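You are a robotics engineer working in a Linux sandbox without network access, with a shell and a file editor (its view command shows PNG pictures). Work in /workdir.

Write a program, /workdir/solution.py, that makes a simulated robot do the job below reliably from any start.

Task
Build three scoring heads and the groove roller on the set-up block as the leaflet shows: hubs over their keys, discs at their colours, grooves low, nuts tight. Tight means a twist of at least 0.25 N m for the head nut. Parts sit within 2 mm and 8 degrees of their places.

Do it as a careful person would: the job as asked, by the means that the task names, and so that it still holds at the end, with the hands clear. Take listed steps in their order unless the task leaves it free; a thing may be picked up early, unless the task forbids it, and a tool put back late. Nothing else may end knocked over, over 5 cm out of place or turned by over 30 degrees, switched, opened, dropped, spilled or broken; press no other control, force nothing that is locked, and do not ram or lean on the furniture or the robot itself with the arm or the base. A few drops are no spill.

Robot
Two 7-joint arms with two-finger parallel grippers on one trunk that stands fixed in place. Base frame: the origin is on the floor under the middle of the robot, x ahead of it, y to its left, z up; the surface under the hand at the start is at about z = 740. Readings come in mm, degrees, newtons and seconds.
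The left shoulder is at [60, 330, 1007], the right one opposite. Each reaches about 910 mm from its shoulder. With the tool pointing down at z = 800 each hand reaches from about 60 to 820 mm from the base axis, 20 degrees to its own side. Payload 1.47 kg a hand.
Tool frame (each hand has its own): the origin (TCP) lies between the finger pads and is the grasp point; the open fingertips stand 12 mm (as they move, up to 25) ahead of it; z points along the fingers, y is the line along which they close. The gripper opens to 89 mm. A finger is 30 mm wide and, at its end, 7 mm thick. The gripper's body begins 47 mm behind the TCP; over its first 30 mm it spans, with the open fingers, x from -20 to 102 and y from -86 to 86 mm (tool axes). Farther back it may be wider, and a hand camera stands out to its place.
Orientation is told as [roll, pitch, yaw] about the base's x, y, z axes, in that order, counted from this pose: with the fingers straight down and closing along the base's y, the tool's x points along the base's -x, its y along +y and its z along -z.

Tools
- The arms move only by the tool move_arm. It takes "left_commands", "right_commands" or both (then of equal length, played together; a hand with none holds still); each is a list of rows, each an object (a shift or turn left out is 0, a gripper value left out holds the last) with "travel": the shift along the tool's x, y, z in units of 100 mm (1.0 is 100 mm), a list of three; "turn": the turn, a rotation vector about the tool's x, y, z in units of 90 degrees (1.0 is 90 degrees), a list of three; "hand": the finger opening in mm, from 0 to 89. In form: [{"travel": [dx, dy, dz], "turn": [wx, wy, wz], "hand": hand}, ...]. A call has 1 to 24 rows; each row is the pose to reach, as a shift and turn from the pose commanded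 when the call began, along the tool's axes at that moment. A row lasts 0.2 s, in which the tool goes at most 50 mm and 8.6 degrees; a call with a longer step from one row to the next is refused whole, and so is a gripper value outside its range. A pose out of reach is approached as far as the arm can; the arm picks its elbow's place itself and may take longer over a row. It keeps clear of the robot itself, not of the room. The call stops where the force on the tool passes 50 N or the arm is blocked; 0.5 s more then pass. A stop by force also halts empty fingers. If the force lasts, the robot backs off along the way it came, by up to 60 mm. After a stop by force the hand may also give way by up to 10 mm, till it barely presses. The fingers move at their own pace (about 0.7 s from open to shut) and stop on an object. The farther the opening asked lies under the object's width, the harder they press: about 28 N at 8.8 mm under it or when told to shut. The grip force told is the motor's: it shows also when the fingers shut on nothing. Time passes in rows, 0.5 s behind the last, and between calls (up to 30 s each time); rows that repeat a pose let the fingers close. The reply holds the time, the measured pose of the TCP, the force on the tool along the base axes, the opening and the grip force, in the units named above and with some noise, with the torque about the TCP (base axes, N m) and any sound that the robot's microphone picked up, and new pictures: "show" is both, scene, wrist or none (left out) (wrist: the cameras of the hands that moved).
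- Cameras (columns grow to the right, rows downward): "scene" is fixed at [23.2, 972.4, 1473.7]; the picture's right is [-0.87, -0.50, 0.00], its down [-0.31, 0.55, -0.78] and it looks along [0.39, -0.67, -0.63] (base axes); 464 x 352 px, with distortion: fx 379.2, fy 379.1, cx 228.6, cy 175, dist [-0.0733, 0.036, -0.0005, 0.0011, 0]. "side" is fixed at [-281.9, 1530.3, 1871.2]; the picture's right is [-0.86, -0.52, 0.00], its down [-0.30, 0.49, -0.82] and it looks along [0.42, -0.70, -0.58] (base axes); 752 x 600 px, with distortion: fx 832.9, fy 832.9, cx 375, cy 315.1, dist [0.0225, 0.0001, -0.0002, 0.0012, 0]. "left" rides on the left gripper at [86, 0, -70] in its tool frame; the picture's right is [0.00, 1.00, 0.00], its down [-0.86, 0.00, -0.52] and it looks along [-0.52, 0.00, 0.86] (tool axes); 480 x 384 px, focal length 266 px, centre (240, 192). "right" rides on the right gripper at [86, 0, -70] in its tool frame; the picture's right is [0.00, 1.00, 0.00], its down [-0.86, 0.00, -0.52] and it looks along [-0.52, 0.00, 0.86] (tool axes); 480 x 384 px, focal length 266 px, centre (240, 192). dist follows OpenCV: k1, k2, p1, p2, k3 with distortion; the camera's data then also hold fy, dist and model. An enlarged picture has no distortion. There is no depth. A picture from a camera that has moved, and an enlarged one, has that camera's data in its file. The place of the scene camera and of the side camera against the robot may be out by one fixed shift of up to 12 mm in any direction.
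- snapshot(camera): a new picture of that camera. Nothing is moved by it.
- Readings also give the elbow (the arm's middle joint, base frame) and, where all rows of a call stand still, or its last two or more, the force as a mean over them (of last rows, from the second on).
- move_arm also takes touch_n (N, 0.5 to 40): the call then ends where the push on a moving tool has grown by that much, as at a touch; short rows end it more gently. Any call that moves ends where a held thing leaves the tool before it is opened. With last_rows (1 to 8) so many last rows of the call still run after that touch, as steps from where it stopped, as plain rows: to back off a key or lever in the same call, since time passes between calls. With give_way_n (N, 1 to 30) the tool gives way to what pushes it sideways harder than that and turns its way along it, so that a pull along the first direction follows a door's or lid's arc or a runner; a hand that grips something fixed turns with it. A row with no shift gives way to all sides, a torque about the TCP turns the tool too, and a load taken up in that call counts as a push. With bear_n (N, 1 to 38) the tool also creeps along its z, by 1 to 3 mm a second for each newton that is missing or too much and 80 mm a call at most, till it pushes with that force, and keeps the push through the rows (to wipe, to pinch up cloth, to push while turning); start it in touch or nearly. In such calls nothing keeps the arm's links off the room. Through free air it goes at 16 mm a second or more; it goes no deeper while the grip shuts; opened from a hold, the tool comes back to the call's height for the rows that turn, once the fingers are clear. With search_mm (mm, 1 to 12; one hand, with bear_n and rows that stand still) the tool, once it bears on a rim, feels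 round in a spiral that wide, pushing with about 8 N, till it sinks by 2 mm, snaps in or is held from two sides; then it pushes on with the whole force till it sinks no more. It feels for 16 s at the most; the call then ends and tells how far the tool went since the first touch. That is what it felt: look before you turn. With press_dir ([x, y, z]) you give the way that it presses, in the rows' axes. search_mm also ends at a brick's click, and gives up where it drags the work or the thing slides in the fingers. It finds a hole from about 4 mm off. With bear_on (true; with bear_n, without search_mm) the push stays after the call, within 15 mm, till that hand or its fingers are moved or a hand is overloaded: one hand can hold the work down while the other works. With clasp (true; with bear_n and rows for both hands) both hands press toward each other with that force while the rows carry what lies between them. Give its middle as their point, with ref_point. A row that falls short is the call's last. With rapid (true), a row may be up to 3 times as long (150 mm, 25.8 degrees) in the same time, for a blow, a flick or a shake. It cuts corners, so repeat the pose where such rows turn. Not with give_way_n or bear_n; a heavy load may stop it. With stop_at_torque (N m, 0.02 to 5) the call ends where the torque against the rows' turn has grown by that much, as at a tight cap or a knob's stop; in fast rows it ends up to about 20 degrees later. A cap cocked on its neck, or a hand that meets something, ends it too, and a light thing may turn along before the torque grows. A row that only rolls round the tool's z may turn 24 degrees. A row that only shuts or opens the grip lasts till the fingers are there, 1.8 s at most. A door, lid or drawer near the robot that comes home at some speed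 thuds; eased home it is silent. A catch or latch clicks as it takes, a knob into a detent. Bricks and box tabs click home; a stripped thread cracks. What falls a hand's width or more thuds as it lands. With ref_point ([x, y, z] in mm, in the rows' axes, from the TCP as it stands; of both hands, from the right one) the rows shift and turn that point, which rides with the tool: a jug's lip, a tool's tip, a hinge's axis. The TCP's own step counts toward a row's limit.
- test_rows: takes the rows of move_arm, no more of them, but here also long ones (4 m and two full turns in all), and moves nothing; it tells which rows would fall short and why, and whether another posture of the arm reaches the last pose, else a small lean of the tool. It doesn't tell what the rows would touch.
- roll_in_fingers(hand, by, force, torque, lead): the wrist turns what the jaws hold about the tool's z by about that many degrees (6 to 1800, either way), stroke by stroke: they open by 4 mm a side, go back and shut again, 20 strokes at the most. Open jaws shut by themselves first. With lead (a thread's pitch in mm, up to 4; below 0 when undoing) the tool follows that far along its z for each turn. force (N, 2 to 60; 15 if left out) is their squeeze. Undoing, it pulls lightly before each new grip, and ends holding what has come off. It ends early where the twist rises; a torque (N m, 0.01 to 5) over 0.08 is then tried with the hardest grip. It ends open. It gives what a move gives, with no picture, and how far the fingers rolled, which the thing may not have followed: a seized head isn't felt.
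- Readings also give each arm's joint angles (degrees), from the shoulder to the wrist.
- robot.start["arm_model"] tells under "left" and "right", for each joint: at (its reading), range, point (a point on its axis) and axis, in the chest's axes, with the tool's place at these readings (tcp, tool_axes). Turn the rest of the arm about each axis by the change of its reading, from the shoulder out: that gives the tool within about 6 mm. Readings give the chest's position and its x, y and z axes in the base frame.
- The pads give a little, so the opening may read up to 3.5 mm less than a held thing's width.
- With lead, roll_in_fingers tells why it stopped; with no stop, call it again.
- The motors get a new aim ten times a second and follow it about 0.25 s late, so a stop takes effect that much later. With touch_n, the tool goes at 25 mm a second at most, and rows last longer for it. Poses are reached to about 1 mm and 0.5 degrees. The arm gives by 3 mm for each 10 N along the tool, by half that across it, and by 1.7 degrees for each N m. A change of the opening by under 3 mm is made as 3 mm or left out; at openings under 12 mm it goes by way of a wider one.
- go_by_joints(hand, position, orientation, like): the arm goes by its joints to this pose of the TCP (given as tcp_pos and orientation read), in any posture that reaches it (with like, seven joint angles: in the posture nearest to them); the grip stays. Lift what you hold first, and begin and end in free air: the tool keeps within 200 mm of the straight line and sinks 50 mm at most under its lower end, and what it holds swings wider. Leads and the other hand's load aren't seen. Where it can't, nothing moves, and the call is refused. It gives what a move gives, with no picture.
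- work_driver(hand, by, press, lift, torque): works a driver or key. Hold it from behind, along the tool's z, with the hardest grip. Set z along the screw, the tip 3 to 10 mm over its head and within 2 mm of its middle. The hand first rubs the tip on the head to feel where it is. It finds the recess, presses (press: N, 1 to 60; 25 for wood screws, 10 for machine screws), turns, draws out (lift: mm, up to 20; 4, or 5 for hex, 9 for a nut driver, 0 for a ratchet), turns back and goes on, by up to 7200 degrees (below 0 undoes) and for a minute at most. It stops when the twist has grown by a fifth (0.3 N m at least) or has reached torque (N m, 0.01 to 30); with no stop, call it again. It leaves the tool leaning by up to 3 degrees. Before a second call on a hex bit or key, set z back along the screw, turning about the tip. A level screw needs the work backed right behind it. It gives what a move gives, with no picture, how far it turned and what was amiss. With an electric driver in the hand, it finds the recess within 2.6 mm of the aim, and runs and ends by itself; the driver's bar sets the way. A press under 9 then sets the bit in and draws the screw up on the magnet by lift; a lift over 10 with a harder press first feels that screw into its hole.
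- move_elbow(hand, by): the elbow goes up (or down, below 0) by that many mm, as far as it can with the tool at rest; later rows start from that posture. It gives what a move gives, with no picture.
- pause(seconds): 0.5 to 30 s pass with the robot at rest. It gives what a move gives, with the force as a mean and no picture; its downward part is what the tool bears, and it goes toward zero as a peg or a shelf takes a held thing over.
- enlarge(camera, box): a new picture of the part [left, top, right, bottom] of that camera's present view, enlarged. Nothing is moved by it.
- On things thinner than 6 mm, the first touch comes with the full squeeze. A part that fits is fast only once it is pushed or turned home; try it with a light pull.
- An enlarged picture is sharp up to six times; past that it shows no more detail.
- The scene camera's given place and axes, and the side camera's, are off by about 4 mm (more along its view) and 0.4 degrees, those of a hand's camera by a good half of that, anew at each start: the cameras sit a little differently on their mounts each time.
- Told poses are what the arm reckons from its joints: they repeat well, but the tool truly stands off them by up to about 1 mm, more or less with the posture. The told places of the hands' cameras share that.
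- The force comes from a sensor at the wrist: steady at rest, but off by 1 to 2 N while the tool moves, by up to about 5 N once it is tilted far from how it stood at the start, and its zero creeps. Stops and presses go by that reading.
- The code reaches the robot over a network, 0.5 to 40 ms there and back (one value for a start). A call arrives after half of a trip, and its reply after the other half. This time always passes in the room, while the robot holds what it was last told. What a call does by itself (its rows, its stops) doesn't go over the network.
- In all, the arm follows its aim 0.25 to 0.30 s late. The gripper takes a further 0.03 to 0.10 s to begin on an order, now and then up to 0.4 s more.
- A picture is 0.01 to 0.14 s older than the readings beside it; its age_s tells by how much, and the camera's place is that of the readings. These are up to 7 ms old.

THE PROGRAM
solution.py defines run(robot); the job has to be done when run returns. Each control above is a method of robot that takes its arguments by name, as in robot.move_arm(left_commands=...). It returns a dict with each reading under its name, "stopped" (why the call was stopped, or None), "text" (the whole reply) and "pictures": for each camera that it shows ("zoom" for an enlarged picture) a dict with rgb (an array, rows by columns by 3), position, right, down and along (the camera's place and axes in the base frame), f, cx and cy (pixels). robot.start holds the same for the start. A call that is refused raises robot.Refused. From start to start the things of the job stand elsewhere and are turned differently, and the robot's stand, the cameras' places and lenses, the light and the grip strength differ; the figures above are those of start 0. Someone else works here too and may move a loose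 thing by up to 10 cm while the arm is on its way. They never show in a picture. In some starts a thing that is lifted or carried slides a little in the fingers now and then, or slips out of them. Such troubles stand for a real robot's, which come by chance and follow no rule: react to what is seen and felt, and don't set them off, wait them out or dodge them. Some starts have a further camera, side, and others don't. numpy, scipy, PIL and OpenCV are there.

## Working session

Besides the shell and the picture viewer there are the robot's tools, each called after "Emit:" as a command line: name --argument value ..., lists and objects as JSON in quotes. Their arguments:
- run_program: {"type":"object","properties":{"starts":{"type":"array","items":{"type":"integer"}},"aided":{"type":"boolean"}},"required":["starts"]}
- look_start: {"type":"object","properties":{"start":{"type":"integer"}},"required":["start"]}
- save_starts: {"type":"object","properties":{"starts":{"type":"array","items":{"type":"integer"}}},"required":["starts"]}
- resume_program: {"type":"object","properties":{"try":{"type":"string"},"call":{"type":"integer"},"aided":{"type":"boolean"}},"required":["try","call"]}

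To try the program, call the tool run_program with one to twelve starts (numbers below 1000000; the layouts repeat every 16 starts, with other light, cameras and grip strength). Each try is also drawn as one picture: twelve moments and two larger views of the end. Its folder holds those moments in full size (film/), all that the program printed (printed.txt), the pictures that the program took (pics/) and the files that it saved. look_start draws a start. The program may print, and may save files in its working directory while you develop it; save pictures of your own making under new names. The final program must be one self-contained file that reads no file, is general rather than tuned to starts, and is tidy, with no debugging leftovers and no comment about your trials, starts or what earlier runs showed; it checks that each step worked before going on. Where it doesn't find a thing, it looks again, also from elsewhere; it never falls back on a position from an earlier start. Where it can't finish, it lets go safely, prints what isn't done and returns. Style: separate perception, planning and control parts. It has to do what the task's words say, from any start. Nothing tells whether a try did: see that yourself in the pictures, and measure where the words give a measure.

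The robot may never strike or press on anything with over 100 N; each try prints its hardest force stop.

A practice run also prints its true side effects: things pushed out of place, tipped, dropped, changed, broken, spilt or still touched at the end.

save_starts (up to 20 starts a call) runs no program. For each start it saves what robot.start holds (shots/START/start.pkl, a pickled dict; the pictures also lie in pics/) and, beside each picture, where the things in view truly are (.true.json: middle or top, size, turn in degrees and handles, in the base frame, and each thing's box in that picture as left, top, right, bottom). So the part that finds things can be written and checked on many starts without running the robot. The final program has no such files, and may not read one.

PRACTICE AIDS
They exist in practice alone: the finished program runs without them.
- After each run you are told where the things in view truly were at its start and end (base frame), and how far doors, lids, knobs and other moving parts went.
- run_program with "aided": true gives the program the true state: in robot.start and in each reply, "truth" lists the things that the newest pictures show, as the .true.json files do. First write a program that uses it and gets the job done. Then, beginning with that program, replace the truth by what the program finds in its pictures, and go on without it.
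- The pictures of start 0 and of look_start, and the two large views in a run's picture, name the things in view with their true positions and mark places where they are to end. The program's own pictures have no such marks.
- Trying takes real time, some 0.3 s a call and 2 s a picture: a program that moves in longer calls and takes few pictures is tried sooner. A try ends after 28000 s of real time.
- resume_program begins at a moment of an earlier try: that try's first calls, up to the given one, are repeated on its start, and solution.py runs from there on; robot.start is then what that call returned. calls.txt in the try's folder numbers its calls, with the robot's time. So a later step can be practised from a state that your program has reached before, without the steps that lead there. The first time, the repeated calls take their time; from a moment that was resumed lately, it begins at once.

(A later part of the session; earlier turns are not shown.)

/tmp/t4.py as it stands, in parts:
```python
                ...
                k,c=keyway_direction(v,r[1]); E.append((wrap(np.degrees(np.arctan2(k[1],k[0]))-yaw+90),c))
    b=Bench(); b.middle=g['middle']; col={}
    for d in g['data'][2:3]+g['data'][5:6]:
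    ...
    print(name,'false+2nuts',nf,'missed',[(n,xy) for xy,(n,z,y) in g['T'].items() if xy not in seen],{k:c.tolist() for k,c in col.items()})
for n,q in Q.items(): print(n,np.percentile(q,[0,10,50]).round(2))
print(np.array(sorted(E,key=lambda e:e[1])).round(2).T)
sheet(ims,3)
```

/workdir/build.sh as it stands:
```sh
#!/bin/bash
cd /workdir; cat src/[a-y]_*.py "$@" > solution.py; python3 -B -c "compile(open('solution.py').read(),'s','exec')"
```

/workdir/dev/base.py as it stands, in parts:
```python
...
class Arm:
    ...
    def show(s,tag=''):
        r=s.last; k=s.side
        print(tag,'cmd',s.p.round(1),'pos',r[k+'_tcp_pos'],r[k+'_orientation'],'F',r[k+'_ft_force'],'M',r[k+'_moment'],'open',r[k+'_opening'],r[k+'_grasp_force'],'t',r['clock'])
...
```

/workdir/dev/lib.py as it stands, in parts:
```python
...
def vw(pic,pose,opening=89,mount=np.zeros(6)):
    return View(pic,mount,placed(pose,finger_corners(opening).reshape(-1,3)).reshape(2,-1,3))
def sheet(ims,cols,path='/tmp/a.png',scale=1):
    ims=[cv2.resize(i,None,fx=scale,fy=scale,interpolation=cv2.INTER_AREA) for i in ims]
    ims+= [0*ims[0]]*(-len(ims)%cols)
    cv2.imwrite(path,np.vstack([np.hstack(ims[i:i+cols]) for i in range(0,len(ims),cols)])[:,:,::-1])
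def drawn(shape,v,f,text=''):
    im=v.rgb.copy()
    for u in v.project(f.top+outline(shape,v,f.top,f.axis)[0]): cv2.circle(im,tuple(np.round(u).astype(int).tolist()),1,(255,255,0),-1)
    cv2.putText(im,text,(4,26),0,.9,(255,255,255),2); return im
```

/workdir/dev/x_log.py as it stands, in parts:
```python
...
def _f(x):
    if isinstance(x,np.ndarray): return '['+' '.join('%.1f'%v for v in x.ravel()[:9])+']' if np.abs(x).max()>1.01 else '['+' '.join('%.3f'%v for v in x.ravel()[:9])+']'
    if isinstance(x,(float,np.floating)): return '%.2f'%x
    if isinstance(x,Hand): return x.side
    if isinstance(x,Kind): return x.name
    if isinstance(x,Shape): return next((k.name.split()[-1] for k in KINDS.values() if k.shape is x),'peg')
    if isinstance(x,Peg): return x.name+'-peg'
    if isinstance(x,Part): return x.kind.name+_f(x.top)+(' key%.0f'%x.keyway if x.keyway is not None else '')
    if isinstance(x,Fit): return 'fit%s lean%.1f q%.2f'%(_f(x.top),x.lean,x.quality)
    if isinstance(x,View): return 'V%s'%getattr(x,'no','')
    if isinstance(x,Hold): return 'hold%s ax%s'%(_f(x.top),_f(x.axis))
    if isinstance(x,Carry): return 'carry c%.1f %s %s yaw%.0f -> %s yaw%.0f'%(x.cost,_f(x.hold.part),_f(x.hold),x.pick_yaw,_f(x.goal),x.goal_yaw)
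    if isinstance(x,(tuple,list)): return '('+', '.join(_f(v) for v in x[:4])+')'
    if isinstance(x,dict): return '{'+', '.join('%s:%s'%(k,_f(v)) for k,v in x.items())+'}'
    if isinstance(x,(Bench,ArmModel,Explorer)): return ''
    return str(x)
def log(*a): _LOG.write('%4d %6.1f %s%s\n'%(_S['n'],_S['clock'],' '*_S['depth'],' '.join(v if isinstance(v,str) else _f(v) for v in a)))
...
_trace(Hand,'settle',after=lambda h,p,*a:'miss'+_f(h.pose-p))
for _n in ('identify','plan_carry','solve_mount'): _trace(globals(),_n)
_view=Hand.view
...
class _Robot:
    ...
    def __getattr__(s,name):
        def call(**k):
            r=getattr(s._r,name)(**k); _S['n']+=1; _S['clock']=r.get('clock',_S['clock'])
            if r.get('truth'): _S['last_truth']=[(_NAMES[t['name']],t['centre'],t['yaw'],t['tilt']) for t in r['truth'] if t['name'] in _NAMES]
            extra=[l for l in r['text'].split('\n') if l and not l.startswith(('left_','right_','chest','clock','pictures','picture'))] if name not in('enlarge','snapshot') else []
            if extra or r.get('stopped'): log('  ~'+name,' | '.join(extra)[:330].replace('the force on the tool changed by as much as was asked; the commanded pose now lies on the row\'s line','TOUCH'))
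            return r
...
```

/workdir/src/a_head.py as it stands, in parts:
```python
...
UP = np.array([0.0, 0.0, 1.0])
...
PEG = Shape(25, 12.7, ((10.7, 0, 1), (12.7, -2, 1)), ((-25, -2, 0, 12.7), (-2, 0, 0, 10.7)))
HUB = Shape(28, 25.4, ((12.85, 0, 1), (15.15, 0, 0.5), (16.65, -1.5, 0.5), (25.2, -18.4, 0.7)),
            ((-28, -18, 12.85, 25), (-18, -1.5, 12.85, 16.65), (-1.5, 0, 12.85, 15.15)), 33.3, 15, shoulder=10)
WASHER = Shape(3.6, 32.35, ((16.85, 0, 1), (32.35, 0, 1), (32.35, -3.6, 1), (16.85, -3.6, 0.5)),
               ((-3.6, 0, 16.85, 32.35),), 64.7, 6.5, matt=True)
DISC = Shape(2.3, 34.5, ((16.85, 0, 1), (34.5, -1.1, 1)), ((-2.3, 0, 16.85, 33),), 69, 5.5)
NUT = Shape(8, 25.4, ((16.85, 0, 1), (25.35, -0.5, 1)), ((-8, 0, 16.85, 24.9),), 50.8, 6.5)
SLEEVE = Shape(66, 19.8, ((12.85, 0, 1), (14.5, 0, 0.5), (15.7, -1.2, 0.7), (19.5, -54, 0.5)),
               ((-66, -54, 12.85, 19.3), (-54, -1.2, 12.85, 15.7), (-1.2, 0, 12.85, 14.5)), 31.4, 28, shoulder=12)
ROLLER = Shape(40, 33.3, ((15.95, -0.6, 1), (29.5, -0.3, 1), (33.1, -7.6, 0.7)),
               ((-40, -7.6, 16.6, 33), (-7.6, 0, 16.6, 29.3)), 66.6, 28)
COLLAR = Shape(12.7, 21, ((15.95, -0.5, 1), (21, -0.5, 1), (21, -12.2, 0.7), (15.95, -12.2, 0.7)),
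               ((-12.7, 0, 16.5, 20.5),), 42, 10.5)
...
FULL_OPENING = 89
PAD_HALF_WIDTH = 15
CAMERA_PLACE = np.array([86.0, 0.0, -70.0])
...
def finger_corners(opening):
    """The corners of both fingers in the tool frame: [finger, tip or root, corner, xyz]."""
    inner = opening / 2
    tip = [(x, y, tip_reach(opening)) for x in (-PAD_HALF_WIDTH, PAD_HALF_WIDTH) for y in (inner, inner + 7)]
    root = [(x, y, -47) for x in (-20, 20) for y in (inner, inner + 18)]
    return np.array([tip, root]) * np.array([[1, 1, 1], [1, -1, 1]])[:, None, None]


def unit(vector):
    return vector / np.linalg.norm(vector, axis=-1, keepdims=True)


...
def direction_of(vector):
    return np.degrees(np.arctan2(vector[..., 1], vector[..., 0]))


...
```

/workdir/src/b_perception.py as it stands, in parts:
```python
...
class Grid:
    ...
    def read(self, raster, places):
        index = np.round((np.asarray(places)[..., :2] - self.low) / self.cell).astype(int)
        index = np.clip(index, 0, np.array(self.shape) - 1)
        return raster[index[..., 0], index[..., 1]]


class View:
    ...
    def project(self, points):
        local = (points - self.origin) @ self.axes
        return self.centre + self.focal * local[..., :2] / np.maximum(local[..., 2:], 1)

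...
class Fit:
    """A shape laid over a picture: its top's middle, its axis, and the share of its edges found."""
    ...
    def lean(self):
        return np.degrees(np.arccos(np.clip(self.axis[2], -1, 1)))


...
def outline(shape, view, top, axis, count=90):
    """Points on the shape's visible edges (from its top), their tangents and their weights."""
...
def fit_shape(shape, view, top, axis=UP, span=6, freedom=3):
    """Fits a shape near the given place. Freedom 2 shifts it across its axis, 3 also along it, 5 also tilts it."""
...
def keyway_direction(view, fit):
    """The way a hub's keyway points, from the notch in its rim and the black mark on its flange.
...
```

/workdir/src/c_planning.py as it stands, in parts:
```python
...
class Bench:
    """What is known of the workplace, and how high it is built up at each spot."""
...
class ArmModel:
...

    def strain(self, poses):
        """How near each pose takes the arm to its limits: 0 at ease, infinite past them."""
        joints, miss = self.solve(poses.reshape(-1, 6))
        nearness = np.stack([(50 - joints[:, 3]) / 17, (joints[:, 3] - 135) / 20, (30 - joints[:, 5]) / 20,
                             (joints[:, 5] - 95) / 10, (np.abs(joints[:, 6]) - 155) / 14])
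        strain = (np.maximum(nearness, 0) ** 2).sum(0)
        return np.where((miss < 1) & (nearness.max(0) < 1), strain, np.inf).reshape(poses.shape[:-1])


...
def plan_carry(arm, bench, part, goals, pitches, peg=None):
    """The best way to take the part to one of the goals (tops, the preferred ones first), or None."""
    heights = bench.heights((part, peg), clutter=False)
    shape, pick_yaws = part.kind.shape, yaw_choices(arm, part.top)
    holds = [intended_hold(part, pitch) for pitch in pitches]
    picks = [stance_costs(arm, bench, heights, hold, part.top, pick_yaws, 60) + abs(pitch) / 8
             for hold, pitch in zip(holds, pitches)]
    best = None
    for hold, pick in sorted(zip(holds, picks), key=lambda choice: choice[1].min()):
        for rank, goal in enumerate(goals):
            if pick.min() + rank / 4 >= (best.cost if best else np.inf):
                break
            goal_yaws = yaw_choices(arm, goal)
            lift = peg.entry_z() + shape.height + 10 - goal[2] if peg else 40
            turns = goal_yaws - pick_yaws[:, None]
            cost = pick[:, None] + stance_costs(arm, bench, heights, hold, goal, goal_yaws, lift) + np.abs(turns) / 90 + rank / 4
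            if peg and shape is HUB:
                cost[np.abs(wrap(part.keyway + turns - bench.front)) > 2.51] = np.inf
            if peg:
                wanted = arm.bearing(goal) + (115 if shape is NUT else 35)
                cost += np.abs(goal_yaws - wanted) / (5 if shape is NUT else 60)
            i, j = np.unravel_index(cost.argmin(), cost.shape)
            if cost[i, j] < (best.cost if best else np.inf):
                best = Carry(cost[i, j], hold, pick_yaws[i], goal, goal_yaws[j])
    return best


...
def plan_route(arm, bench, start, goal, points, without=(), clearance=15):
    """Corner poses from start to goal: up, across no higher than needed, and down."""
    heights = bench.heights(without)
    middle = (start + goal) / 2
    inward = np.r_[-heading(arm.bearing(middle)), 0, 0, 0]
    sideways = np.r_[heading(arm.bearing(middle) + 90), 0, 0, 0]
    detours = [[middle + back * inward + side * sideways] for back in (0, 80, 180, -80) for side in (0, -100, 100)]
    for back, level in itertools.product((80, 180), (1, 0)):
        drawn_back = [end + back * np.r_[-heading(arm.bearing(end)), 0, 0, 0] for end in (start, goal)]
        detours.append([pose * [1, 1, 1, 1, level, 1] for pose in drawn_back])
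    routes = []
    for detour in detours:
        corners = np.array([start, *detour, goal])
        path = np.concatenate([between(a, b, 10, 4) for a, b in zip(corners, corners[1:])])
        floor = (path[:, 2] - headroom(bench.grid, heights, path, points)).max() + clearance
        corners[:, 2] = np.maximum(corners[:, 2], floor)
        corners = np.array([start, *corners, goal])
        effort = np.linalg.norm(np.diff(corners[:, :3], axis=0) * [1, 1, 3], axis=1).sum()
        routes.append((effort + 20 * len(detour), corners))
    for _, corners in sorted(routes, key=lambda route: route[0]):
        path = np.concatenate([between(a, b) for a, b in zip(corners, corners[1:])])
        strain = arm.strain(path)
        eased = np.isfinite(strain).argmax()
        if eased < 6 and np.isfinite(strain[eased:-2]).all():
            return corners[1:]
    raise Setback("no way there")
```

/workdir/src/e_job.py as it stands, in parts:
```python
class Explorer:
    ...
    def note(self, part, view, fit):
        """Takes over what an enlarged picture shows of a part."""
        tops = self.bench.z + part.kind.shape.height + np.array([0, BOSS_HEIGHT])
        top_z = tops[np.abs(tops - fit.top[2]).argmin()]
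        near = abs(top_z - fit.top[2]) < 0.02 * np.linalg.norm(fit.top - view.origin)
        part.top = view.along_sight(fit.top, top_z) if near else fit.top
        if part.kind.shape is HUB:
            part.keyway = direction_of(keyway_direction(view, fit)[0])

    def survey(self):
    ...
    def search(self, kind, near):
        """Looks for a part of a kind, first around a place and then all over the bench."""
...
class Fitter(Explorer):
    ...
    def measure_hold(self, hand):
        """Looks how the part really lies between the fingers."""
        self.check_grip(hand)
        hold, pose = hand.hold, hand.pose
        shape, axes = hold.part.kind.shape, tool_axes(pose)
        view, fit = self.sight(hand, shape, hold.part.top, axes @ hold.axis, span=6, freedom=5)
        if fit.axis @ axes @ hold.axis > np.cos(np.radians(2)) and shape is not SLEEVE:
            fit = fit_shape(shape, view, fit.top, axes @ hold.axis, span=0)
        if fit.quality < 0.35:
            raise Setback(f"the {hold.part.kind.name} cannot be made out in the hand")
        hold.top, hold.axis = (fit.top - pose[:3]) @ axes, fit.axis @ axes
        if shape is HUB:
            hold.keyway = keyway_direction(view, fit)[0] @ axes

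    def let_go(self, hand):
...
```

```bash
cd /workdir; wc -l src/*.py; cut -c1-200 runs/013_start0/log.txt | grep -v "identify\| note " | head -70
```

```text
  147 src/a_head.py
  308 src/b_perception.py
  351 src/c_planning.py
  101 src/d_control.py
  354 src/e_job.py
 1261 total
   1    3.8   ~move_arm right joints allow a turn about the tool's z of: [310.0, -90.0]
   2    5.9   ~move_arm left joints allow a turn about the tool's z of: [20.0, -340.0]
   3    5.9 >calibrate  left {yellow:(peg, [544.0 316.7 779.0]), red:(peg, [544.0 218.7 779.0]), blue:(peg, [544.0 120.7 779.0]), tall:(peg, [638.0 170.7 806.0])} ((yellow, 170, 20), (red, 170, 20), (
   4    8.4    ~move_arm left joints allow a turn about the tool's z of: [20.0, -360.0]
   6   10.6    ~move_arm left joints allow a turn about the tool's z of: [30.0, -360.0]
   8   12.8    ~move_arm left joints allow a turn about the tool's z of: [40.0, -350.0]
  10   14.9    ~move_arm left joints allow a turn about the tool's z of: [20.0, -360.0]
  12   17.9    ~move_arm left joints allow a turn about the tool's z of: [70.0, -310.0]
  14   20.5    ~move_arm left joints allow a turn about the tool's z of: [110.0, -270.0]
  16   21.9    ~move_elbow left hand out of reach, approached as far as the arm can: row 1
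  17   24.3    ~move_arm left joints allow a turn about the tool's z of: [100.0, -290.0]
  19   26.5    ~move_arm left joints allow a turn about the tool's z of: [110.0, -280.0]
  21   30.3    ~move_arm left joints allow a turn about the tool's z of: [200.0, -190.0]
  23   34.0    ~move_arm left joints allow a turn about the tool's z of: [290.0, -100.0]
  25   37.8    ~move_arm left joints allow a turn about the tool's z of: [210.0, -180.0]
  27   42.6    ~move_arm left joints allow a turn about the tool's z of: [70.0, -280.0]
  28   44.5    ~move_arm left joints allow a turn about the tool's z of: [30.0, -310.0]
  29   44.5  solve_mount ((yellow, V2, [546.9 312.3 778.9]), (red, V3, [546.9 218.5 779.0]), (blue, V4, [546.9 124.6 779.1]), (tall, V5, [640.2 171.3 806.1])) = ([2.6 1.2 0.5 0.3 -0.1 0.0], {yellow:[5
  30   46.7   ~move_arm left joints allow a turn about the tool's z of: [20.0, -340.0]
  30   46.7 >look_for_parts  left
  43   53.8   ~move_arm left joints allow a turn about the tool's z of: [20.0, -330.0]
  43   53.8 >look_for_parts  left
  51   58.7   ~move_arm left joints allow a turn about the tool's z of: [10.0, -360.0]
  51   58.7 >look_for_parts  left
  53   61.6   ~move_elbow right hand out of reach, approached as far as the arm can: row 1
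  54   65.3   ~move_arm right joints allow a turn about the tool's z of: [310.0, -30.0]
  54   65.3 >look_for_parts  right
  61   69.9   ~move_arm right joints allow a turn about the tool's z of: [360.0, -20.0]
  61   69.9 >look_for_parts  right
  64   73.3   ~move_arm right joints allow a turn about the tool's z of: [350.0, -20.0]
  64   73.3 >look_for_parts  right
  65   73.3 >fit  hub yellow-peg
  65   73.3  plan_carry   hub[402.0 61.6 767.9] key161 ([546.5 314.7 781.8]) (0, -8, -15, 10) yellow-peg = carry c0.2 hub[402.0 61.6 767.9] key161 hold[0.0 0.0 9.8] ax[0.000 0.000 -1.000] yaw17 -> [54
  65   73.3  >pick  left carry c0.2 hub[402.0 61.6 767.9] key161 hold[0.0 0.0 9.8] ax[0.000 0.000 -1.000] yaw17 -> [546.5 314.7 781.8] yaw33
  66   77.3     ~move_arm right joints allow a turn about the tool's z of: [320.0, -90.0]
  67   81.4     ~move_arm left joints allow a turn about the tool's z of: [50.0, -340.0]
  68   81.4   sight  left hub [402.0 61.6 767.9] = (V43, fit[402.5 60.7 768.0] lean0.0 q0.65) 
  69   82.6     ~move_arm left joints allow a turn about the tool's z of: [50.0, -310.0]
  70   83.6     ~move_arm left joints allow a turn about the tool's z of: [50.0, -310.0]
  70   83.6   settle left [402.5 60.7 802.7 0.0 0.0 16.9] = None miss[0.370 -0.329 0.783 0.000 -0.100 0.323]
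  71   86.0     ~move_arm left joints allow a turn about the tool's z of: [90.0, -340.0]
  71   86.0   lower left 25.78 3 5 = -0.92 pose[402.1 60.5 776.8 0.0 -0.1 17.2] F[-0.700 -0.400 -0.100] M-0.01 open50.7
  72   86.0   sight  left hub [402.5 60.7 767.9] = (V44, fit[402.4 60.6 767.7] lean0.0 q0.66) 
  73   87.4     ~move_arm left joints allow a turn about the tool's z of: [90.0, -340.0]
  73   87.4   set_opening left 23.30 = None pose[402.1 60.5 776.9 0.0 -0.1 17.2] F[-0.700 -0.700 -0.200] M0.00 open32.8
  74   88.6     ~move_arm left joints allow a turn about the tool's z of: [50.0, -340.0]
  74   88.6   lower left -12 4 20 = 0.70 pose[402.4 60.4 789.6 0.0 -0.1 17.2] F[-0.5 -0.4 -1.4] M-0.01 open32.8
  74   88.6  >slide_on  left yellow-peg 33.21
  75   92.7     ~move_arm left joints allow a turn about the tool's z of: [30.0, -350.0]
  76   92.7   sight  left hub [547.4 315.1 814.5] [0.004 0.001 1.000] = (V45, fit[548.6 316.6 813.1] lean2.3 q0.65) 
  76   92.7   measure_hold  left = None hold[-1.9 0.5 10.3] ax[0.041 0.008 -0.999]
  77   95.7     ~move_arm left hand out of reach, approached as far as the arm can: row 12 (row 12: joint 7 at its end (1 is at the shoulder); short by 0.0 mm and 10.0 degrees) | left joints allow a t
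  77   95.7   !settle left [545.7 316.0 819.2 0.5 2.4 -78.9] Setback('the left hand did not arrive (out of reach)')
  77   95.7   !slide_on  Setback('the left hand did not arrive (out of reach)')
  77   95.7  !fit  Setback('the left hand did not arrive (out of reach)')
  77   95.7 Traceback (most recent call last):
  File "solution.py", line 1323, in run
    try: _run(_Robot(robot))
         ~~~~^^^^^^^^^^^^^^^
  File "solution.py", line 1261, in run
    fitter.park(hand)
    ~~~~~~~~~~~^^^^^^
  File "solution.py", line 921, in park
    hand.move(plan_route(hand.arm, self.bench, hand.pose, pose, gripper_points(FULL_OPENING)))
              ~~~~~~~~~~^^^^^^^^^^^^^^^^^^^^^^^^^^^^^^^^^^^^^^^^^^^^^^^^^^^^^^^^^^^^^^^^^^^^^
  File "solution.py", line 804, in plan_route
    raise Setback("no way there")
<run_path>.Setback: no way there

  77   95.7 end
```

```bash
cd /workdir; cat >> dev/lib.py <<'EOF'
def views(run):
    f=glob.glob(f'/workdir/runs/{run}*/views.pkl')[0]; V=pickle.load(open(f,'rb')); out=[]
    for d in V:
        p=dict(d['pic']); p['rgb']=cv2.imdecode(p['rgb'],1); v=vw(p,d['pose'],d['opening'],d['mount']); v.d=d; out.append(v)
    return out
def masked(v,im):
    im[cv2.Canny(v.clear*255,1,2)>0]=(255,0,255); return im
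EOF
cat > dev/show.py <<'EOF'
# usage: show.py run cols scale V-numbers...   (draws the logged fit)
exec(open('/workdir/dev/lib.py').read())
import re
run,cols,scale=sys.argv[1],int(sys.argv[2]),float(sys.argv[3]); V=views(run)
L=open(glob.glob(f'/workdir/runs/{run}*/log.txt')[0]).read(); ims=[]
SH=dict(hub=HUB,washer=WASHER,disc=DISC,nut=NUT,sleeve=SLEEVE,roller=ROLLER,collar=COLLAR,peg=PEG)
for n in sys.argv[4:]:
    v=V[int(n)]; m=re.search(r'sight +\w+ (\w+) .*\(V%s, fit\[(.*?)\] (?:ax\[(.*?)\] )?lean(\S+) q([\d.]+)'%n,L)
    if m:
        f=Fit(np.array(m[2].split(),float),unit(np.array(m[3].split(),float)) if m[3] else UP,0); im=drawn(SH[m[1]],v,f,f'{n} {m[1]} q{m[5]}')
    else: im=v.rgb.copy(); cv2.putText(im,n,(4,26),0,.9,(255,255,255),2)
    ims.append(masked(v,im))
sheet(ims,cols,scale=scale)
EOF
python3 - <<'EOF'
p='/workdir/dev/x_log.py'; s=open(p).read()
s=s.replace("'fit%s lean%.1f q%.2f'%(_f(x.top),x.lean,x.quality)","'fit%s %slean%.1f q%.2f'%(_f(x.top),'ax'+_f(x.axis)+' ' if x.lean>.01 else '',x.lean,x.quality)")
s=s.replace("if l and not l.startswith(","if l and 'joints allow' not in l and not l.startswith(")
open(p,'w').write(s)
EOF
python3 dev/show.py 013 3 1 43 44 45
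```

```text
(no output)
```

View /tmp/a.png

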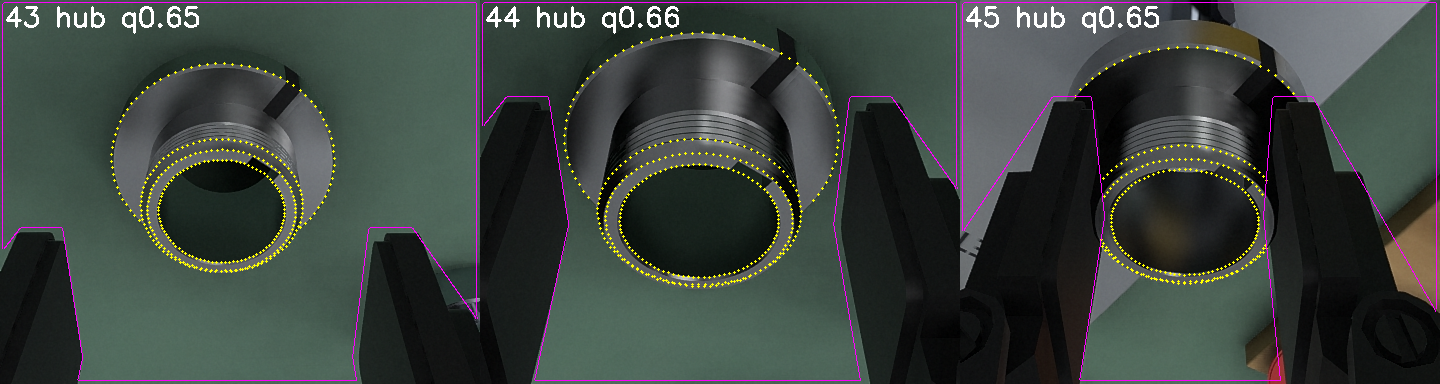

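```bash
cd /workdir; cat > /tmp/t5.py <<'EOF'
exec(open('/workdir/dev/lib.py').read())
V=views('013'); ims=[]
for n,top in ((44,[402.4,60.6,767.8]),(45,[547.4,315.1,814.5])):
    v=V[n]; top=np.array(top)
    for fr in (2,3,5):
        f=fit_shape(HUB,v,top,span=3,freedom=fr); print(n,fr,(f.top-top).round(2),round(f.lean,1),round(f.quality,2))
    f=fit_shape(HUB,v,top,span=3,freedom=2)
    c=v.project(f.top).astype(int); im=cv2.resize(np.clip(v.rgb*1.8,0,255).astype(np.uint8),None,fx=3.5,fy=3.5,interpolation=cv2.INTER_CUBIC)
    for u in v.project(f.top+outline(HUB,v,f.top,f.axis,45)[0]): cv2.circle(im,tuple(np.round((u+.5)*3.5-.5).astype(int).tolist()),2,(255,255,0),-1)
    x=int(c[0]*3.5); ims.append(im[60:1060,x-450:x+450])
sheet(ims,2,scale=.9)
EOF
python3 /tmp/t5.py
```

```text
44 2 [-0.07 -0.07  0.  ] 0.0 0.66
44 3 [ 0.04 -0.05 -0.14] 0.0 0.65
44 5 [ 0.05 -0.07 -0.09] 0.5 0.67
45 2 [-0.22  0.6   0.  ] 0.0 0.48
45 3 [-0.53  0.36  0.62] 0.0 0.6
45 5 [ 1.18  1.5  -1.43] 2.3 0.65
```

View /tmp/a.png

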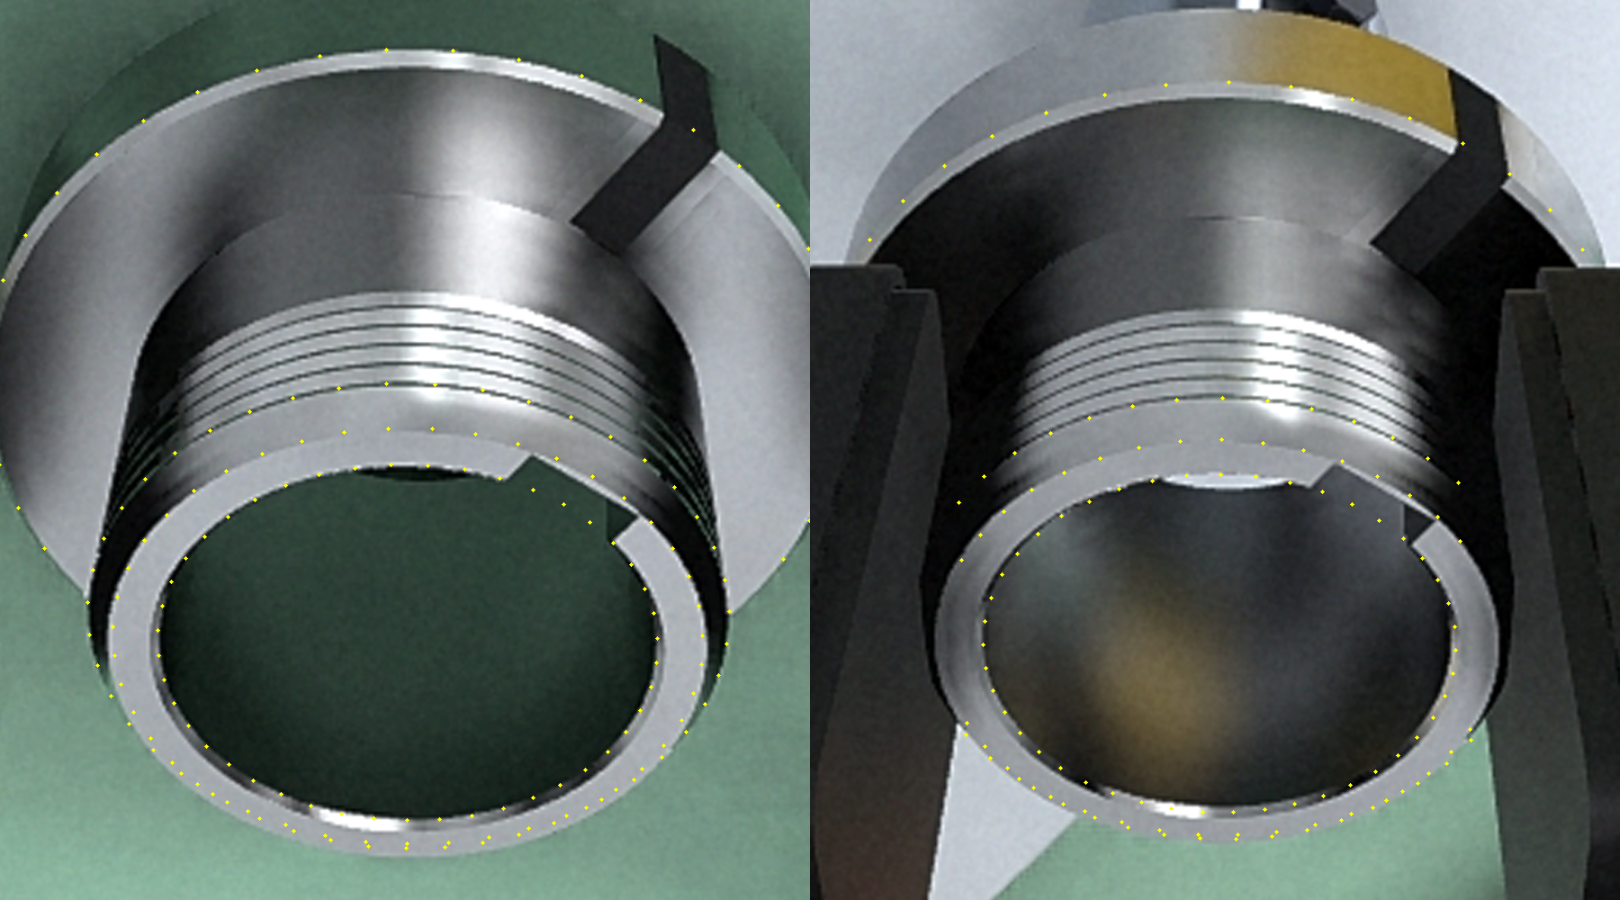

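```bash
cd /workdir; cat > dev/ed.py <<'EOF'
def ed(path,*pairs):
    p='/workdir/src/'+path if not path.startswith('/') else path; s=open(p).read()
    for a,b in zip(pairs[::2],pairs[1::2]):
        assert s.count(a)==1,(s.count(a),a); s=s.replace(a,b)
    open(p,'w').write(s)
def block(path,start,end,new):
    p='/workdir/src/'+path; s=open(p).read(); assert s.count(start)==1,(s.count(start),start)
    a=s.index(start); b=s.index(end,a+len(start)) if end else len(s); open(p,'w').write(s[:a]+new+s[b:])
EOF
python3 - <<'EOF'
exec(open('/workdir/dev/ed.py').read())
ed('a_head.py','((12.85, 0, 1), (15.15, 0, 0.5), (16.65, -1.5, 0.5), (25.2, -18.4, 0.7))','((13.2, 0, 1), (15.45, 0, 0.8), (25.2, -18.3, 0.7))',
 '(-18, -1.5, 12.85, 16.65), (-1.5, 0, 12.85, 15.15))','(-18, -1.2, 13.2, 16.65), (-1.2, 0, 13.2, 15.4))',
 'for x in (-PAD_HALF_WIDTH, PAD_HALF_WIDTH) for y in (inner, inner + 7)]','for x in (-PAD_HALF_WIDTH, PAD_HALF_WIDTH) for y in (inner + 1, inner + 8)]',
 'for x in (-20, 20) for y in (inner, inner + 18)]','for x in (-PAD_HALF_WIDTH, PAD_HALF_WIDTH) for y in (inner + 2, inner + 26)]',
 'PAD_HALF_WIDTH = 15','PAD_HALF_WIDTH = 14.5')
ed('c_planning.py','''        strain = arm.strain(path)
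        eased = np.isfinite(strain).argmax()
        if eased < 6 and np.isfinite(strain[eased:-2]).all():
''','''        within_reach = np.isfinite(arm.strain(path, limit=1.4))
        if within_reach[within_reach.argmax():].all():
''','def strain(self, poses):','def strain(self, poses, limit=1.0):','nearness.max(0) < 1)','nearness.max(0) < limit)',
'(115 if shape is NUT else 35)','(115 if shape is NUT else 25)')
ed('e_job.py','''            hold.keyway = keyway_direction(view, fit)[0] @ axes
''','''            keyway, clearness = keyway_direction(view, fit)
            if clearness > 0.4 and keyway @ axes @ hold.keyway > np.cos(np.radians(25)):
                hold.keyway = keyway @ axes
''','''            part.keyway = direction_of(keyway_direction(view, fit)[0])
''','''            keyway, clearness = keyway_direction(view, fit)
            if clearness > 0.4 or part.keyway is None:
                part.keyway = direction_of(keyway)
''')
ed('/workdir/dev/x_log.py',"'identify','plan_carry',","'identify','keyway_direction','plan_carry',")
EOF
./build.sh dev/x_log.py; python3 /tmp/t5.py; python3 - <<'EOF'
import re
s=open('/tmp/t4.py').read(); s=s[:s.index('    b=Bench()')]+s[s.index('for n,q in Q'):s.index('sheet(')]
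exec(s.replace(".round(2).T)",".round(2).T[:,:12],np.abs(np.array(E)[:,0]).max())"))
EOF
```

```text
44 2 [0.35 0.03 0.  ] 0.0 0.66
44 3 [0.29 0.02 0.06] 0.0 0.66
44 5 [-0.15 -0.09  0.5 ] 0.6 0.78
45 2 [-0.11  0.57  0.  ] 0.0 0.62
45 3 [ 0.7   1.11 -0.81] 0.0 0.59
45 5 [ 1.33  1.62 -1.61] 1.0 0.69
wrong 011_start7 hub None
wrong 012_start13 hub None
washer [0.64 0.67 0.74]
yellow disc [0.97 0.97 0.99]
red disc [0.56 0.95 0.97]
blue disc [0.95 0.96 0.98]
hub [0.56 0.59 0.66]
sleeve [0.68 0.74 0.78]
collar [0.9  0.9  0.92]
nut [0.8  0.81 0.85]
roller [0.61 0.64 0.72]
[[-0.36 -0.82 -0.19  0.62 -0.5   0.57 -1.1   0.01  0.43 -0.27 -0.06 -0.04]
 [ 0.68  0.72  0.76  0.96  1.04  1.07  1.08  1.14  1.18  1.4   1.41  1.43]] 1.1022324171154878
```

Emit:
run_program --starts '[0]'

```text
start 0: the program ran to its end; ended at 274 s after 206 calls; force stops 0; side effects: head disc red is still touched; picture: runs/014_start0/film.png
truly, at the start (base frame, mm): head hub middle [403.0, 60.0, 754.0], turned -109.0 degrees; head washer middle [412.0, 629.0, 759.0], turned -87.0 degrees; yellow head disc middle [613.0, 543.0, 758.0], turned -87.0 degrees; head washer middle [418.0, 531.0, 759.0], turned -87.0 degrees; head hub middle [470.0, -59.0, 754.0], turned 20.0 degrees; head washer middle [423.0, 433.0, 759.0], turned -87.0 degrees; red head disc middle [619.0, 445.0, 758.0], turned -17.0 degrees; head washer middle [510.0, 635.0, 759.0], turned -87.0 degrees; head hub middle [428.0, -138.0, 754.0], turned 105.0 degrees; head washer middle [516.0, 537.0, 759.0], turned -87.0 degrees; blue head disc middle [608.0, 640.0, 758.0], turned 53.0 degrees; head washer middle [521.0, 439.0, 759.0], turned -87.0 degrees; bearing sleeve middle [437.0, 140.0, 773.0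], turned -160.0 degrees; groove roller middle [656.0, -142.0, 760.0], turned 128.0 degrees; end collar middle [695.0, -237.0, 746.0], turned -58.0 degrees; head nut middle [563.0, 6.0, 761.0], turned -94.0 degrees
truly, at the end (base frame, mm): head hub middle [547.0, 314.0, 768.0], turned -90.0 degrees; head washer middle [547.0, 125.0, 765.0], turned -150.0 degrees; yellow head disc middle [548.0, 314.0, 768.0], turned -110.0 degrees; head washer middle [547.0, 220.0, 765.0], turned -130.0 degrees; head hub middle [547.0, 220.0, 768.0], turned -89.0 degrees; head washer middle [548.0, 314.0, 765.0], turned -105.0 degrees; red head disc middle [338.0, 562.0, 949.0], turned 26.0 degrees; head washer middle [510.0, 635.0, 759.0], turned -87.0 degrees; head hub middle [547.0, 126.0, 768.0], turned -90.0 degrees; head washer middle [516.0, 537.0, 759.0], turned -87.0 degrees; blue head disc middle [608.0, 640.0, 758.0], turned 53.0 degrees; head washer middle [521.0, 439.0, 759.0], turned -87.0 degrees; bearing sleeve middle [437.0, 140.0, 773.0], turned -160.0 degrees; groove roller middle [656.0, -142.0, 760.0], turned 128.0 degrees; end collar middle [695.0, -237.0, 746.0], turned -58.0 degrees; head nut middle [563.0, 6.0, 761.0], turned -94.0 degrees
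red disc for the red peg: the red disc cannot be made out in the hand
Stopped: the red disc cannot be made out in the hand. Not done: red disc on the red peg, blue disc on the blue peg, washer on the yellow peg, washer on the red peg, washer on the blue peg, nut on the yellow peg, nut on the red peg, nut on the blue peg, sleeve on the tall peg, roller on the tall peg, collar on the tall peg
```

```bash
cd /workdir; grep -n "sight\|measure_hold\|seated\|lower\|settle\|~\|!" runs/014_start0/log.txt | cut -d: -f2- | sed 's/\[0.000 0.000 1.000\]//; s/  */ /g' | cut -c1-170 | sed -n '4,16p;46,56p;72,200p'
```

```text
 71 81.8 sight left hub [403.2 58.1 761.6] = (V45, fit[402.8 60.8 767.2] lean0.0 q0.61) 
 72 82.9 settle left [402.3 60.7 802.7 0.0 0.0 11.6] = None miss[-0.300 0.188 -0.015 0.100 0.100 0.294]
 73 85.2 lower left 24.98 3 5 = 0.28 pose[402.5 61.2 778.0 0.1 0.1 11.9] F[-0.300 -0.600 0.200] M-0.01 open50.7
 74 85.2 sight left hub [402.3 60.7 767.9] = (V46, fit[402.5 60.8 767.7] lean0.0 q0.68) 
 76 88.0 lower left -12 4 20 = 0.30 pose[402.6 60.8 790.3 0.1 0.1 11.9] F[-0.8 -0.3 -1.5] M-0.01 open33.1
 78 92.1 sight left hub [546.7 315.0 814.7] [-0.005 0.005 1.000] = (V47, fit[547.6 316.4 813.4] ax[-0.023 -0.010 1.000] lean1.4 q0.68) 
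 78 92.1 measure_hold left = None hold[0.4 0.8 9.9] ax[0.002 0.002 -1.000]
 80 94.1 settle left [547.2 314.2 818.8 0.1 0.1 31.2] = None miss[0.292 0.143 0.290 0.100 -0.100 -0.143]
 81 98.8 ~move_arm stopped in row 20 (left hand): TOUCH, as far along as the tool got
 81 98.8 lower left 29.29 1.50 5 = 1.99 pose[547.2 314.2 791.8 0.2 0.0 31.6] F[-1.2 -1.0 -0.3] M0.00 open32.8
 84 101.5 sight left hub [546.4 314.6 781.9] = (V48, fit[546.5 314.8 782.0] lean0.0 q0.71) 
 84 101.5 is_seated left hub yellow-peg = True 
 86 105.6 sight left hub [471.8 -58.0 767.9] = (V49, fit[469.4 -57.0 765.3] lean0.0 q0.68) 
 131 175.4 lower left 21.68 1.50 5 = 1.38 pose[546.9 313.6 780.3 0.1 0.0 23.1] F[-0.1 0.1 1.9] M0.00 open64.0
 134 177.9 sight left washer [546.4 314.6 767.5] = (V60, fit[547.5 314.9 766.4] lean0.0 q0.77) 
 134 177.9 is_seated left washer yellow-peg = True 
 136 180.7 sight left washer [417.0 532.2 760.5] = (V61, fit[417.6 532.1 759.4] lean0.0 q0.71) 
 137 181.9 settle left [417.1 531.5 790.5 0.0 0.0 54.6] = None miss[0.027 -0.157 0.119 0.300 -0.300 0.042]
 138 183.7 lower left 16.62 3 5 = -0.08 pose[417.2 531.1 773.9 0.3 -0.3 54.6] F[-0.300 -0.800 0.100] M-0.01 open82.3
 139 183.7 sight left washer [417.1 531.5 760.5] = (V62, fit[417.3 532.5 759.6] lean0.0 q0.68) 
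 141 186.5 lower left -12 4 20 = 0.50 pose[417.7 531.7 786.6 0.3 -0.3 54.6] F[-0.600 -0.400 -0.900] M0.00 open64.0
 143 190.2 sight left washer [545.0 219.8 794.8] [-0.002 0.009 1.000] = (V63, fit[545.3 220.9 793.5] ax[-0.006 0.006 1.000] lean0.5 q0.55) 
 143 190.2 measure_hold left = None hold[-0.7 1.0 14.5] ax[-0.005 0.005 -1.000]
 145 192.2 settle left [546.0 219.7 802.0 0.3 -0.3 12.4] = None miss[-0.048 0.236 -0.597 0.100 0.200 0.134]
 169 226.9 settle left [613.0 543.5 788.2 0.0 0.0 46.1] = None miss[-0.287 0.029 -0.019 -0.100 -0.100 -0.127]
 170 228.7 lower left 15.48 3 5 = -0.42 pose[612.9 543.9 772.3 -0.1 -0.1 46.0] F[-0.100 -0.300 0.100] M0.01 open87.4
 171 228.7 sight left disc [613.0 543.5 759.2] = (V70, fit[612.6 543.3 759.4] lean0.0 q0.98) 
 173 231.3 lower left -12 4 20 = 0.70 pose[612.8 543.4 785.0 0.2 -0.2 46.3] F[-0.300 -0.400 -0.100] M0.00 open68.6
 175 234.2 sight left disc [546.7 314.6 793.0] [0.005 0.000 1.000] = (V71, fit[546.2 315.4 792.9] ax[-0.003 -0.001 1.000] lean0.2 q0.94) 
 175 234.2 measure_hold left = None hold[1.0 0.9 12.8] ax[-0.002 -0.002 -1.000]
 179 238.1 settle left [547.6 314.2 799.0 -0.1 -0.1 23.2] = None miss[0.289 -0.206 0.449 0.100 0.300 0.195]
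 180 241.7 ~move_arm stopped in row 13 (left hand): TOUCH, as far along as the tool got
 180 241.7 lower left 18.86 1.50 5 = 1.96 pose[547.6 314.1 782.5 0.0 0.1 23.4] F[0.000 -0.800 0.400] M0.00 open68.6
 183 244.2 sight left disc [546.4 314.6 769.8] = (V72, fit[546.8 314.8 769.4] lean0.0 q0.68) 
 183 244.2 is_seated left yellow disc yellow-peg = True 
 185 246.7 sight left disc [618.0 445.6 759.2] = (V73, fit[618.3 445.3 759.4] lean0.0 q0.96) 
 186 247.9 settle left [618.4 445.4 788.2 0.0 0.0 36.7] = None miss[-0.216 -0.084 0.081 0.100 -0.200 0.078]
 187 249.7 lower left 15.58 3 5 = 0.38 pose[618.2 445.9 773.1 0.1 -0.2 36.8] F[-0.300 -0.300 0.300] M-0.01 open86.6
 188 249.7 sight left disc [618.4 445.4 759.2] = (V74, fit[618.3 445.5 759.4] lean0.0 q0.97) 
 190 252.4 lower left -12 4 20 = -0.30 pose[618.0 445.7 784.9 0.1 -0.2 36.8] F[-0.500 -0.200 -0.300] M0.00 open67.9
 192 255.3 sight left disc [545.6 220.6 794.7] [0.004 0.008 1.000] = (V75, fit[545.5 221.0 794.4] ax[-0.008 0.011 1.000] lean0.8 q0.95) 
 192 255.3 measure_hold left = None hold[0.5 0.4 13.6] ax[-0.003 0.002 -1.000]
 196 259.3 settle left [547.1 220.6 799.9 0.1 -0.2 12.4] = None miss[0.728 -0.077 -0.459 0.200 0.000 -0.066]
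 197 260.9 ~move_arm stopped in row 5 (left hand): TOUCH, as far along as the tool got
 197 260.9 lower left 17.94 1.50 5 = 14.54 pose[547.7 220.2 796.0 0.3 -0.2 12.3] F[-0.600 -0.500 0.000] M0.00 open67.9
 198 262.8 ~move_arm stopped in row 7 (left hand): TOUCH, as far along as the tool got
 198 262.8 lower left 14.54 1.50 10 = 10.64 pose[547.6 219.9 792.1 0.3 -0.2 12.3] F[-0.200 -0.100 0.700] M0.01 open67.9
 200 264.1 sight left disc [546.5 221.0 790.4] [0.001 -0.003 1.000] = (V76, fit[536.6 219.6 795.2] ax[0.123 0.022 0.992] lean7.2 q0.48) 
 200 264.1 measure_hold left = None hold[10.4 1.1 8.8] ax[-0.128 0.000 -0.992]
 201 265.4 settle left [555.7 221.7 796.2 0.0 -7.4 12.4] = None miss[0.250 -0.019 -0.333 0.076 0.076 0.234]
 202 266.6 ~move_arm stopped in row 3 (left hand): TOUCH, as far along as the tool got
 202 266.6 lower left 18.08 1.50 5 = 18.08 pose[556.3 221.8 795.9 0.1 -7.2 12.6] F[-0.100 -0.300 0.400] M0.01 open67.9
 203 268.9 ~move_arm stopped in row 9 (left hand): TOUCH, as far along as the tool got
 203 268.9 lower left 18.10 1.50 10 = 13.30 pose[557.0 222.0 791.1 -0.2 -7.5 12.7] F[0.100 -0.400 0.000] M0.01 open67.9
 205 270.3 sight left disc [546.4 220.8 790.0] [-0.003 0.003 1.000] = (V77, fit[543.3 220.0 789.7] ax[-0.007 0.020 1.000] lean1.2 q0.19) 
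 205 270.3 !measure_hold left Setback('the red disc cannot be made out in the hand')
 205 270.3 !slide_on Setback('the red disc cannot be made out in the hand')
 205 270.3 !fit Setback('the red disc cannot be made out in the hand')
```

```bash
cd /workdir; python3 dev/show.py 014 4 .85 47 48 63 64 75 76 77 72; grep "sight\|seated" runs/014_start0/log.txt | sed 's/\[0.000 0.000 1.000\]//; s/  */ /g' | cut -c1-170 | sed -n '8,16p;18,22p;26,34p'
```

```text
 93 116.1 sight left hub [546.4 220.5 817.7] [-0.003 -0.004 1.000] = (V51, fit[547.3 221.1 816.2] ax[-0.025 -0.008 1.000] lean1.5 q0.75) 
 101 127.3 sight left hub [546.5 220.9 781.9] = (V52, fit[546.1 220.7 782.0] lean0.0 q0.68) 
 101 127.3 is_seated left hub red-peg = True 
 104 134.4 sight left hub [430.3 -136.4 767.9] = (V53, fit[426.8 -137.2 765.7] lean0.0 q0.64) 
 107 138.0 sight left hub [428.3 -136.7 767.9] = (V54, fit[428.0 -137.2 767.6] lean0.0 q0.67) 
 112 148.1 sight left hub [546.0 127.3 816.2] [-0.000 0.003 1.000] = (V55, fit[546.8 127.8 814.5] ax[-0.021 0.001 1.000] lean1.2 q0.72) 
 117 156.4 sight left hub [546.7 126.8 781.8] = (V56, fit[546.5 127.0 782.0] lean0.0 q0.67) 
 117 156.4 is_seated left hub blue-peg = True 
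 119 159.8 sight left washer [422.9 434.4 760.5] = (V57, fit[423.2 434.4 759.4] lean0.0 q0.69) 
 126 167.9 sight left washer [546.9 314.3 794.4] [-0.004 0.004 1.000] = (V59, fit[547.1 315.2 793.8] ax[-0.014 0.002 1.000] lean0.8 q0.57) 
 134 177.9 sight left washer [546.4 314.6 767.5] = (V60, fit[547.5 314.9 766.4] lean0.0 q0.77) 
 134 177.9 is_seated left washer yellow-peg = True 
 136 180.7 sight left washer [417.0 532.2 760.5] = (V61, fit[417.6 532.1 759.4] lean0.0 q0.71) 
 139 183.7 sight left washer [417.1 531.5 760.5] = (V62, fit[417.3 532.5 759.6] lean0.0 q0.68) 
 151 201.9 sight left washer [411.4 629.9 760.5] = (V65, fit[411.8 630.0 759.2] lean0.0 q0.69) 
 154 204.9 sight left washer [411.3 629.1 760.5] = (V66, fit[411.9 630.3 759.5] lean0.0 q0.66) 
 159 212.9 sight left washer [547.7 127.4 794.6] [-0.000 0.002 1.000] = (V67, fit[548.0 128.1 792.9] ax[-0.011 0.003 1.000] lean0.6 q0.62) 
 165 221.2 sight left washer [546.7 126.8 767.4] = (V68, fit[547.1 126.4 766.2] lean0.0 q0.79) 
 165 221.2 is_seated left washer blue-peg = True 
 167 224.8 sight left disc [613.3 543.6 759.2] = (V69, fit[612.8 543.3 759.6] lean0.0 q0.98) 
 171 228.7 sight left disc [613.0 543.5 759.2] = (V70, fit[612.6 543.3 759.4] lean0.0 q0.98) 
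 175 234.2 sight left disc [546.7 314.6 793.0] [0.005 0.000 1.000] = (V71, fit[546.2 315.4 792.9] ax[-0.003 -0.001 1.000] lean0.2 q0.94) 
 183 244.2 sight left disc [546.4 314.6 769.8] = (V72, fit[546.8 314.8 769.4] lean0.0 q0.68) 
```

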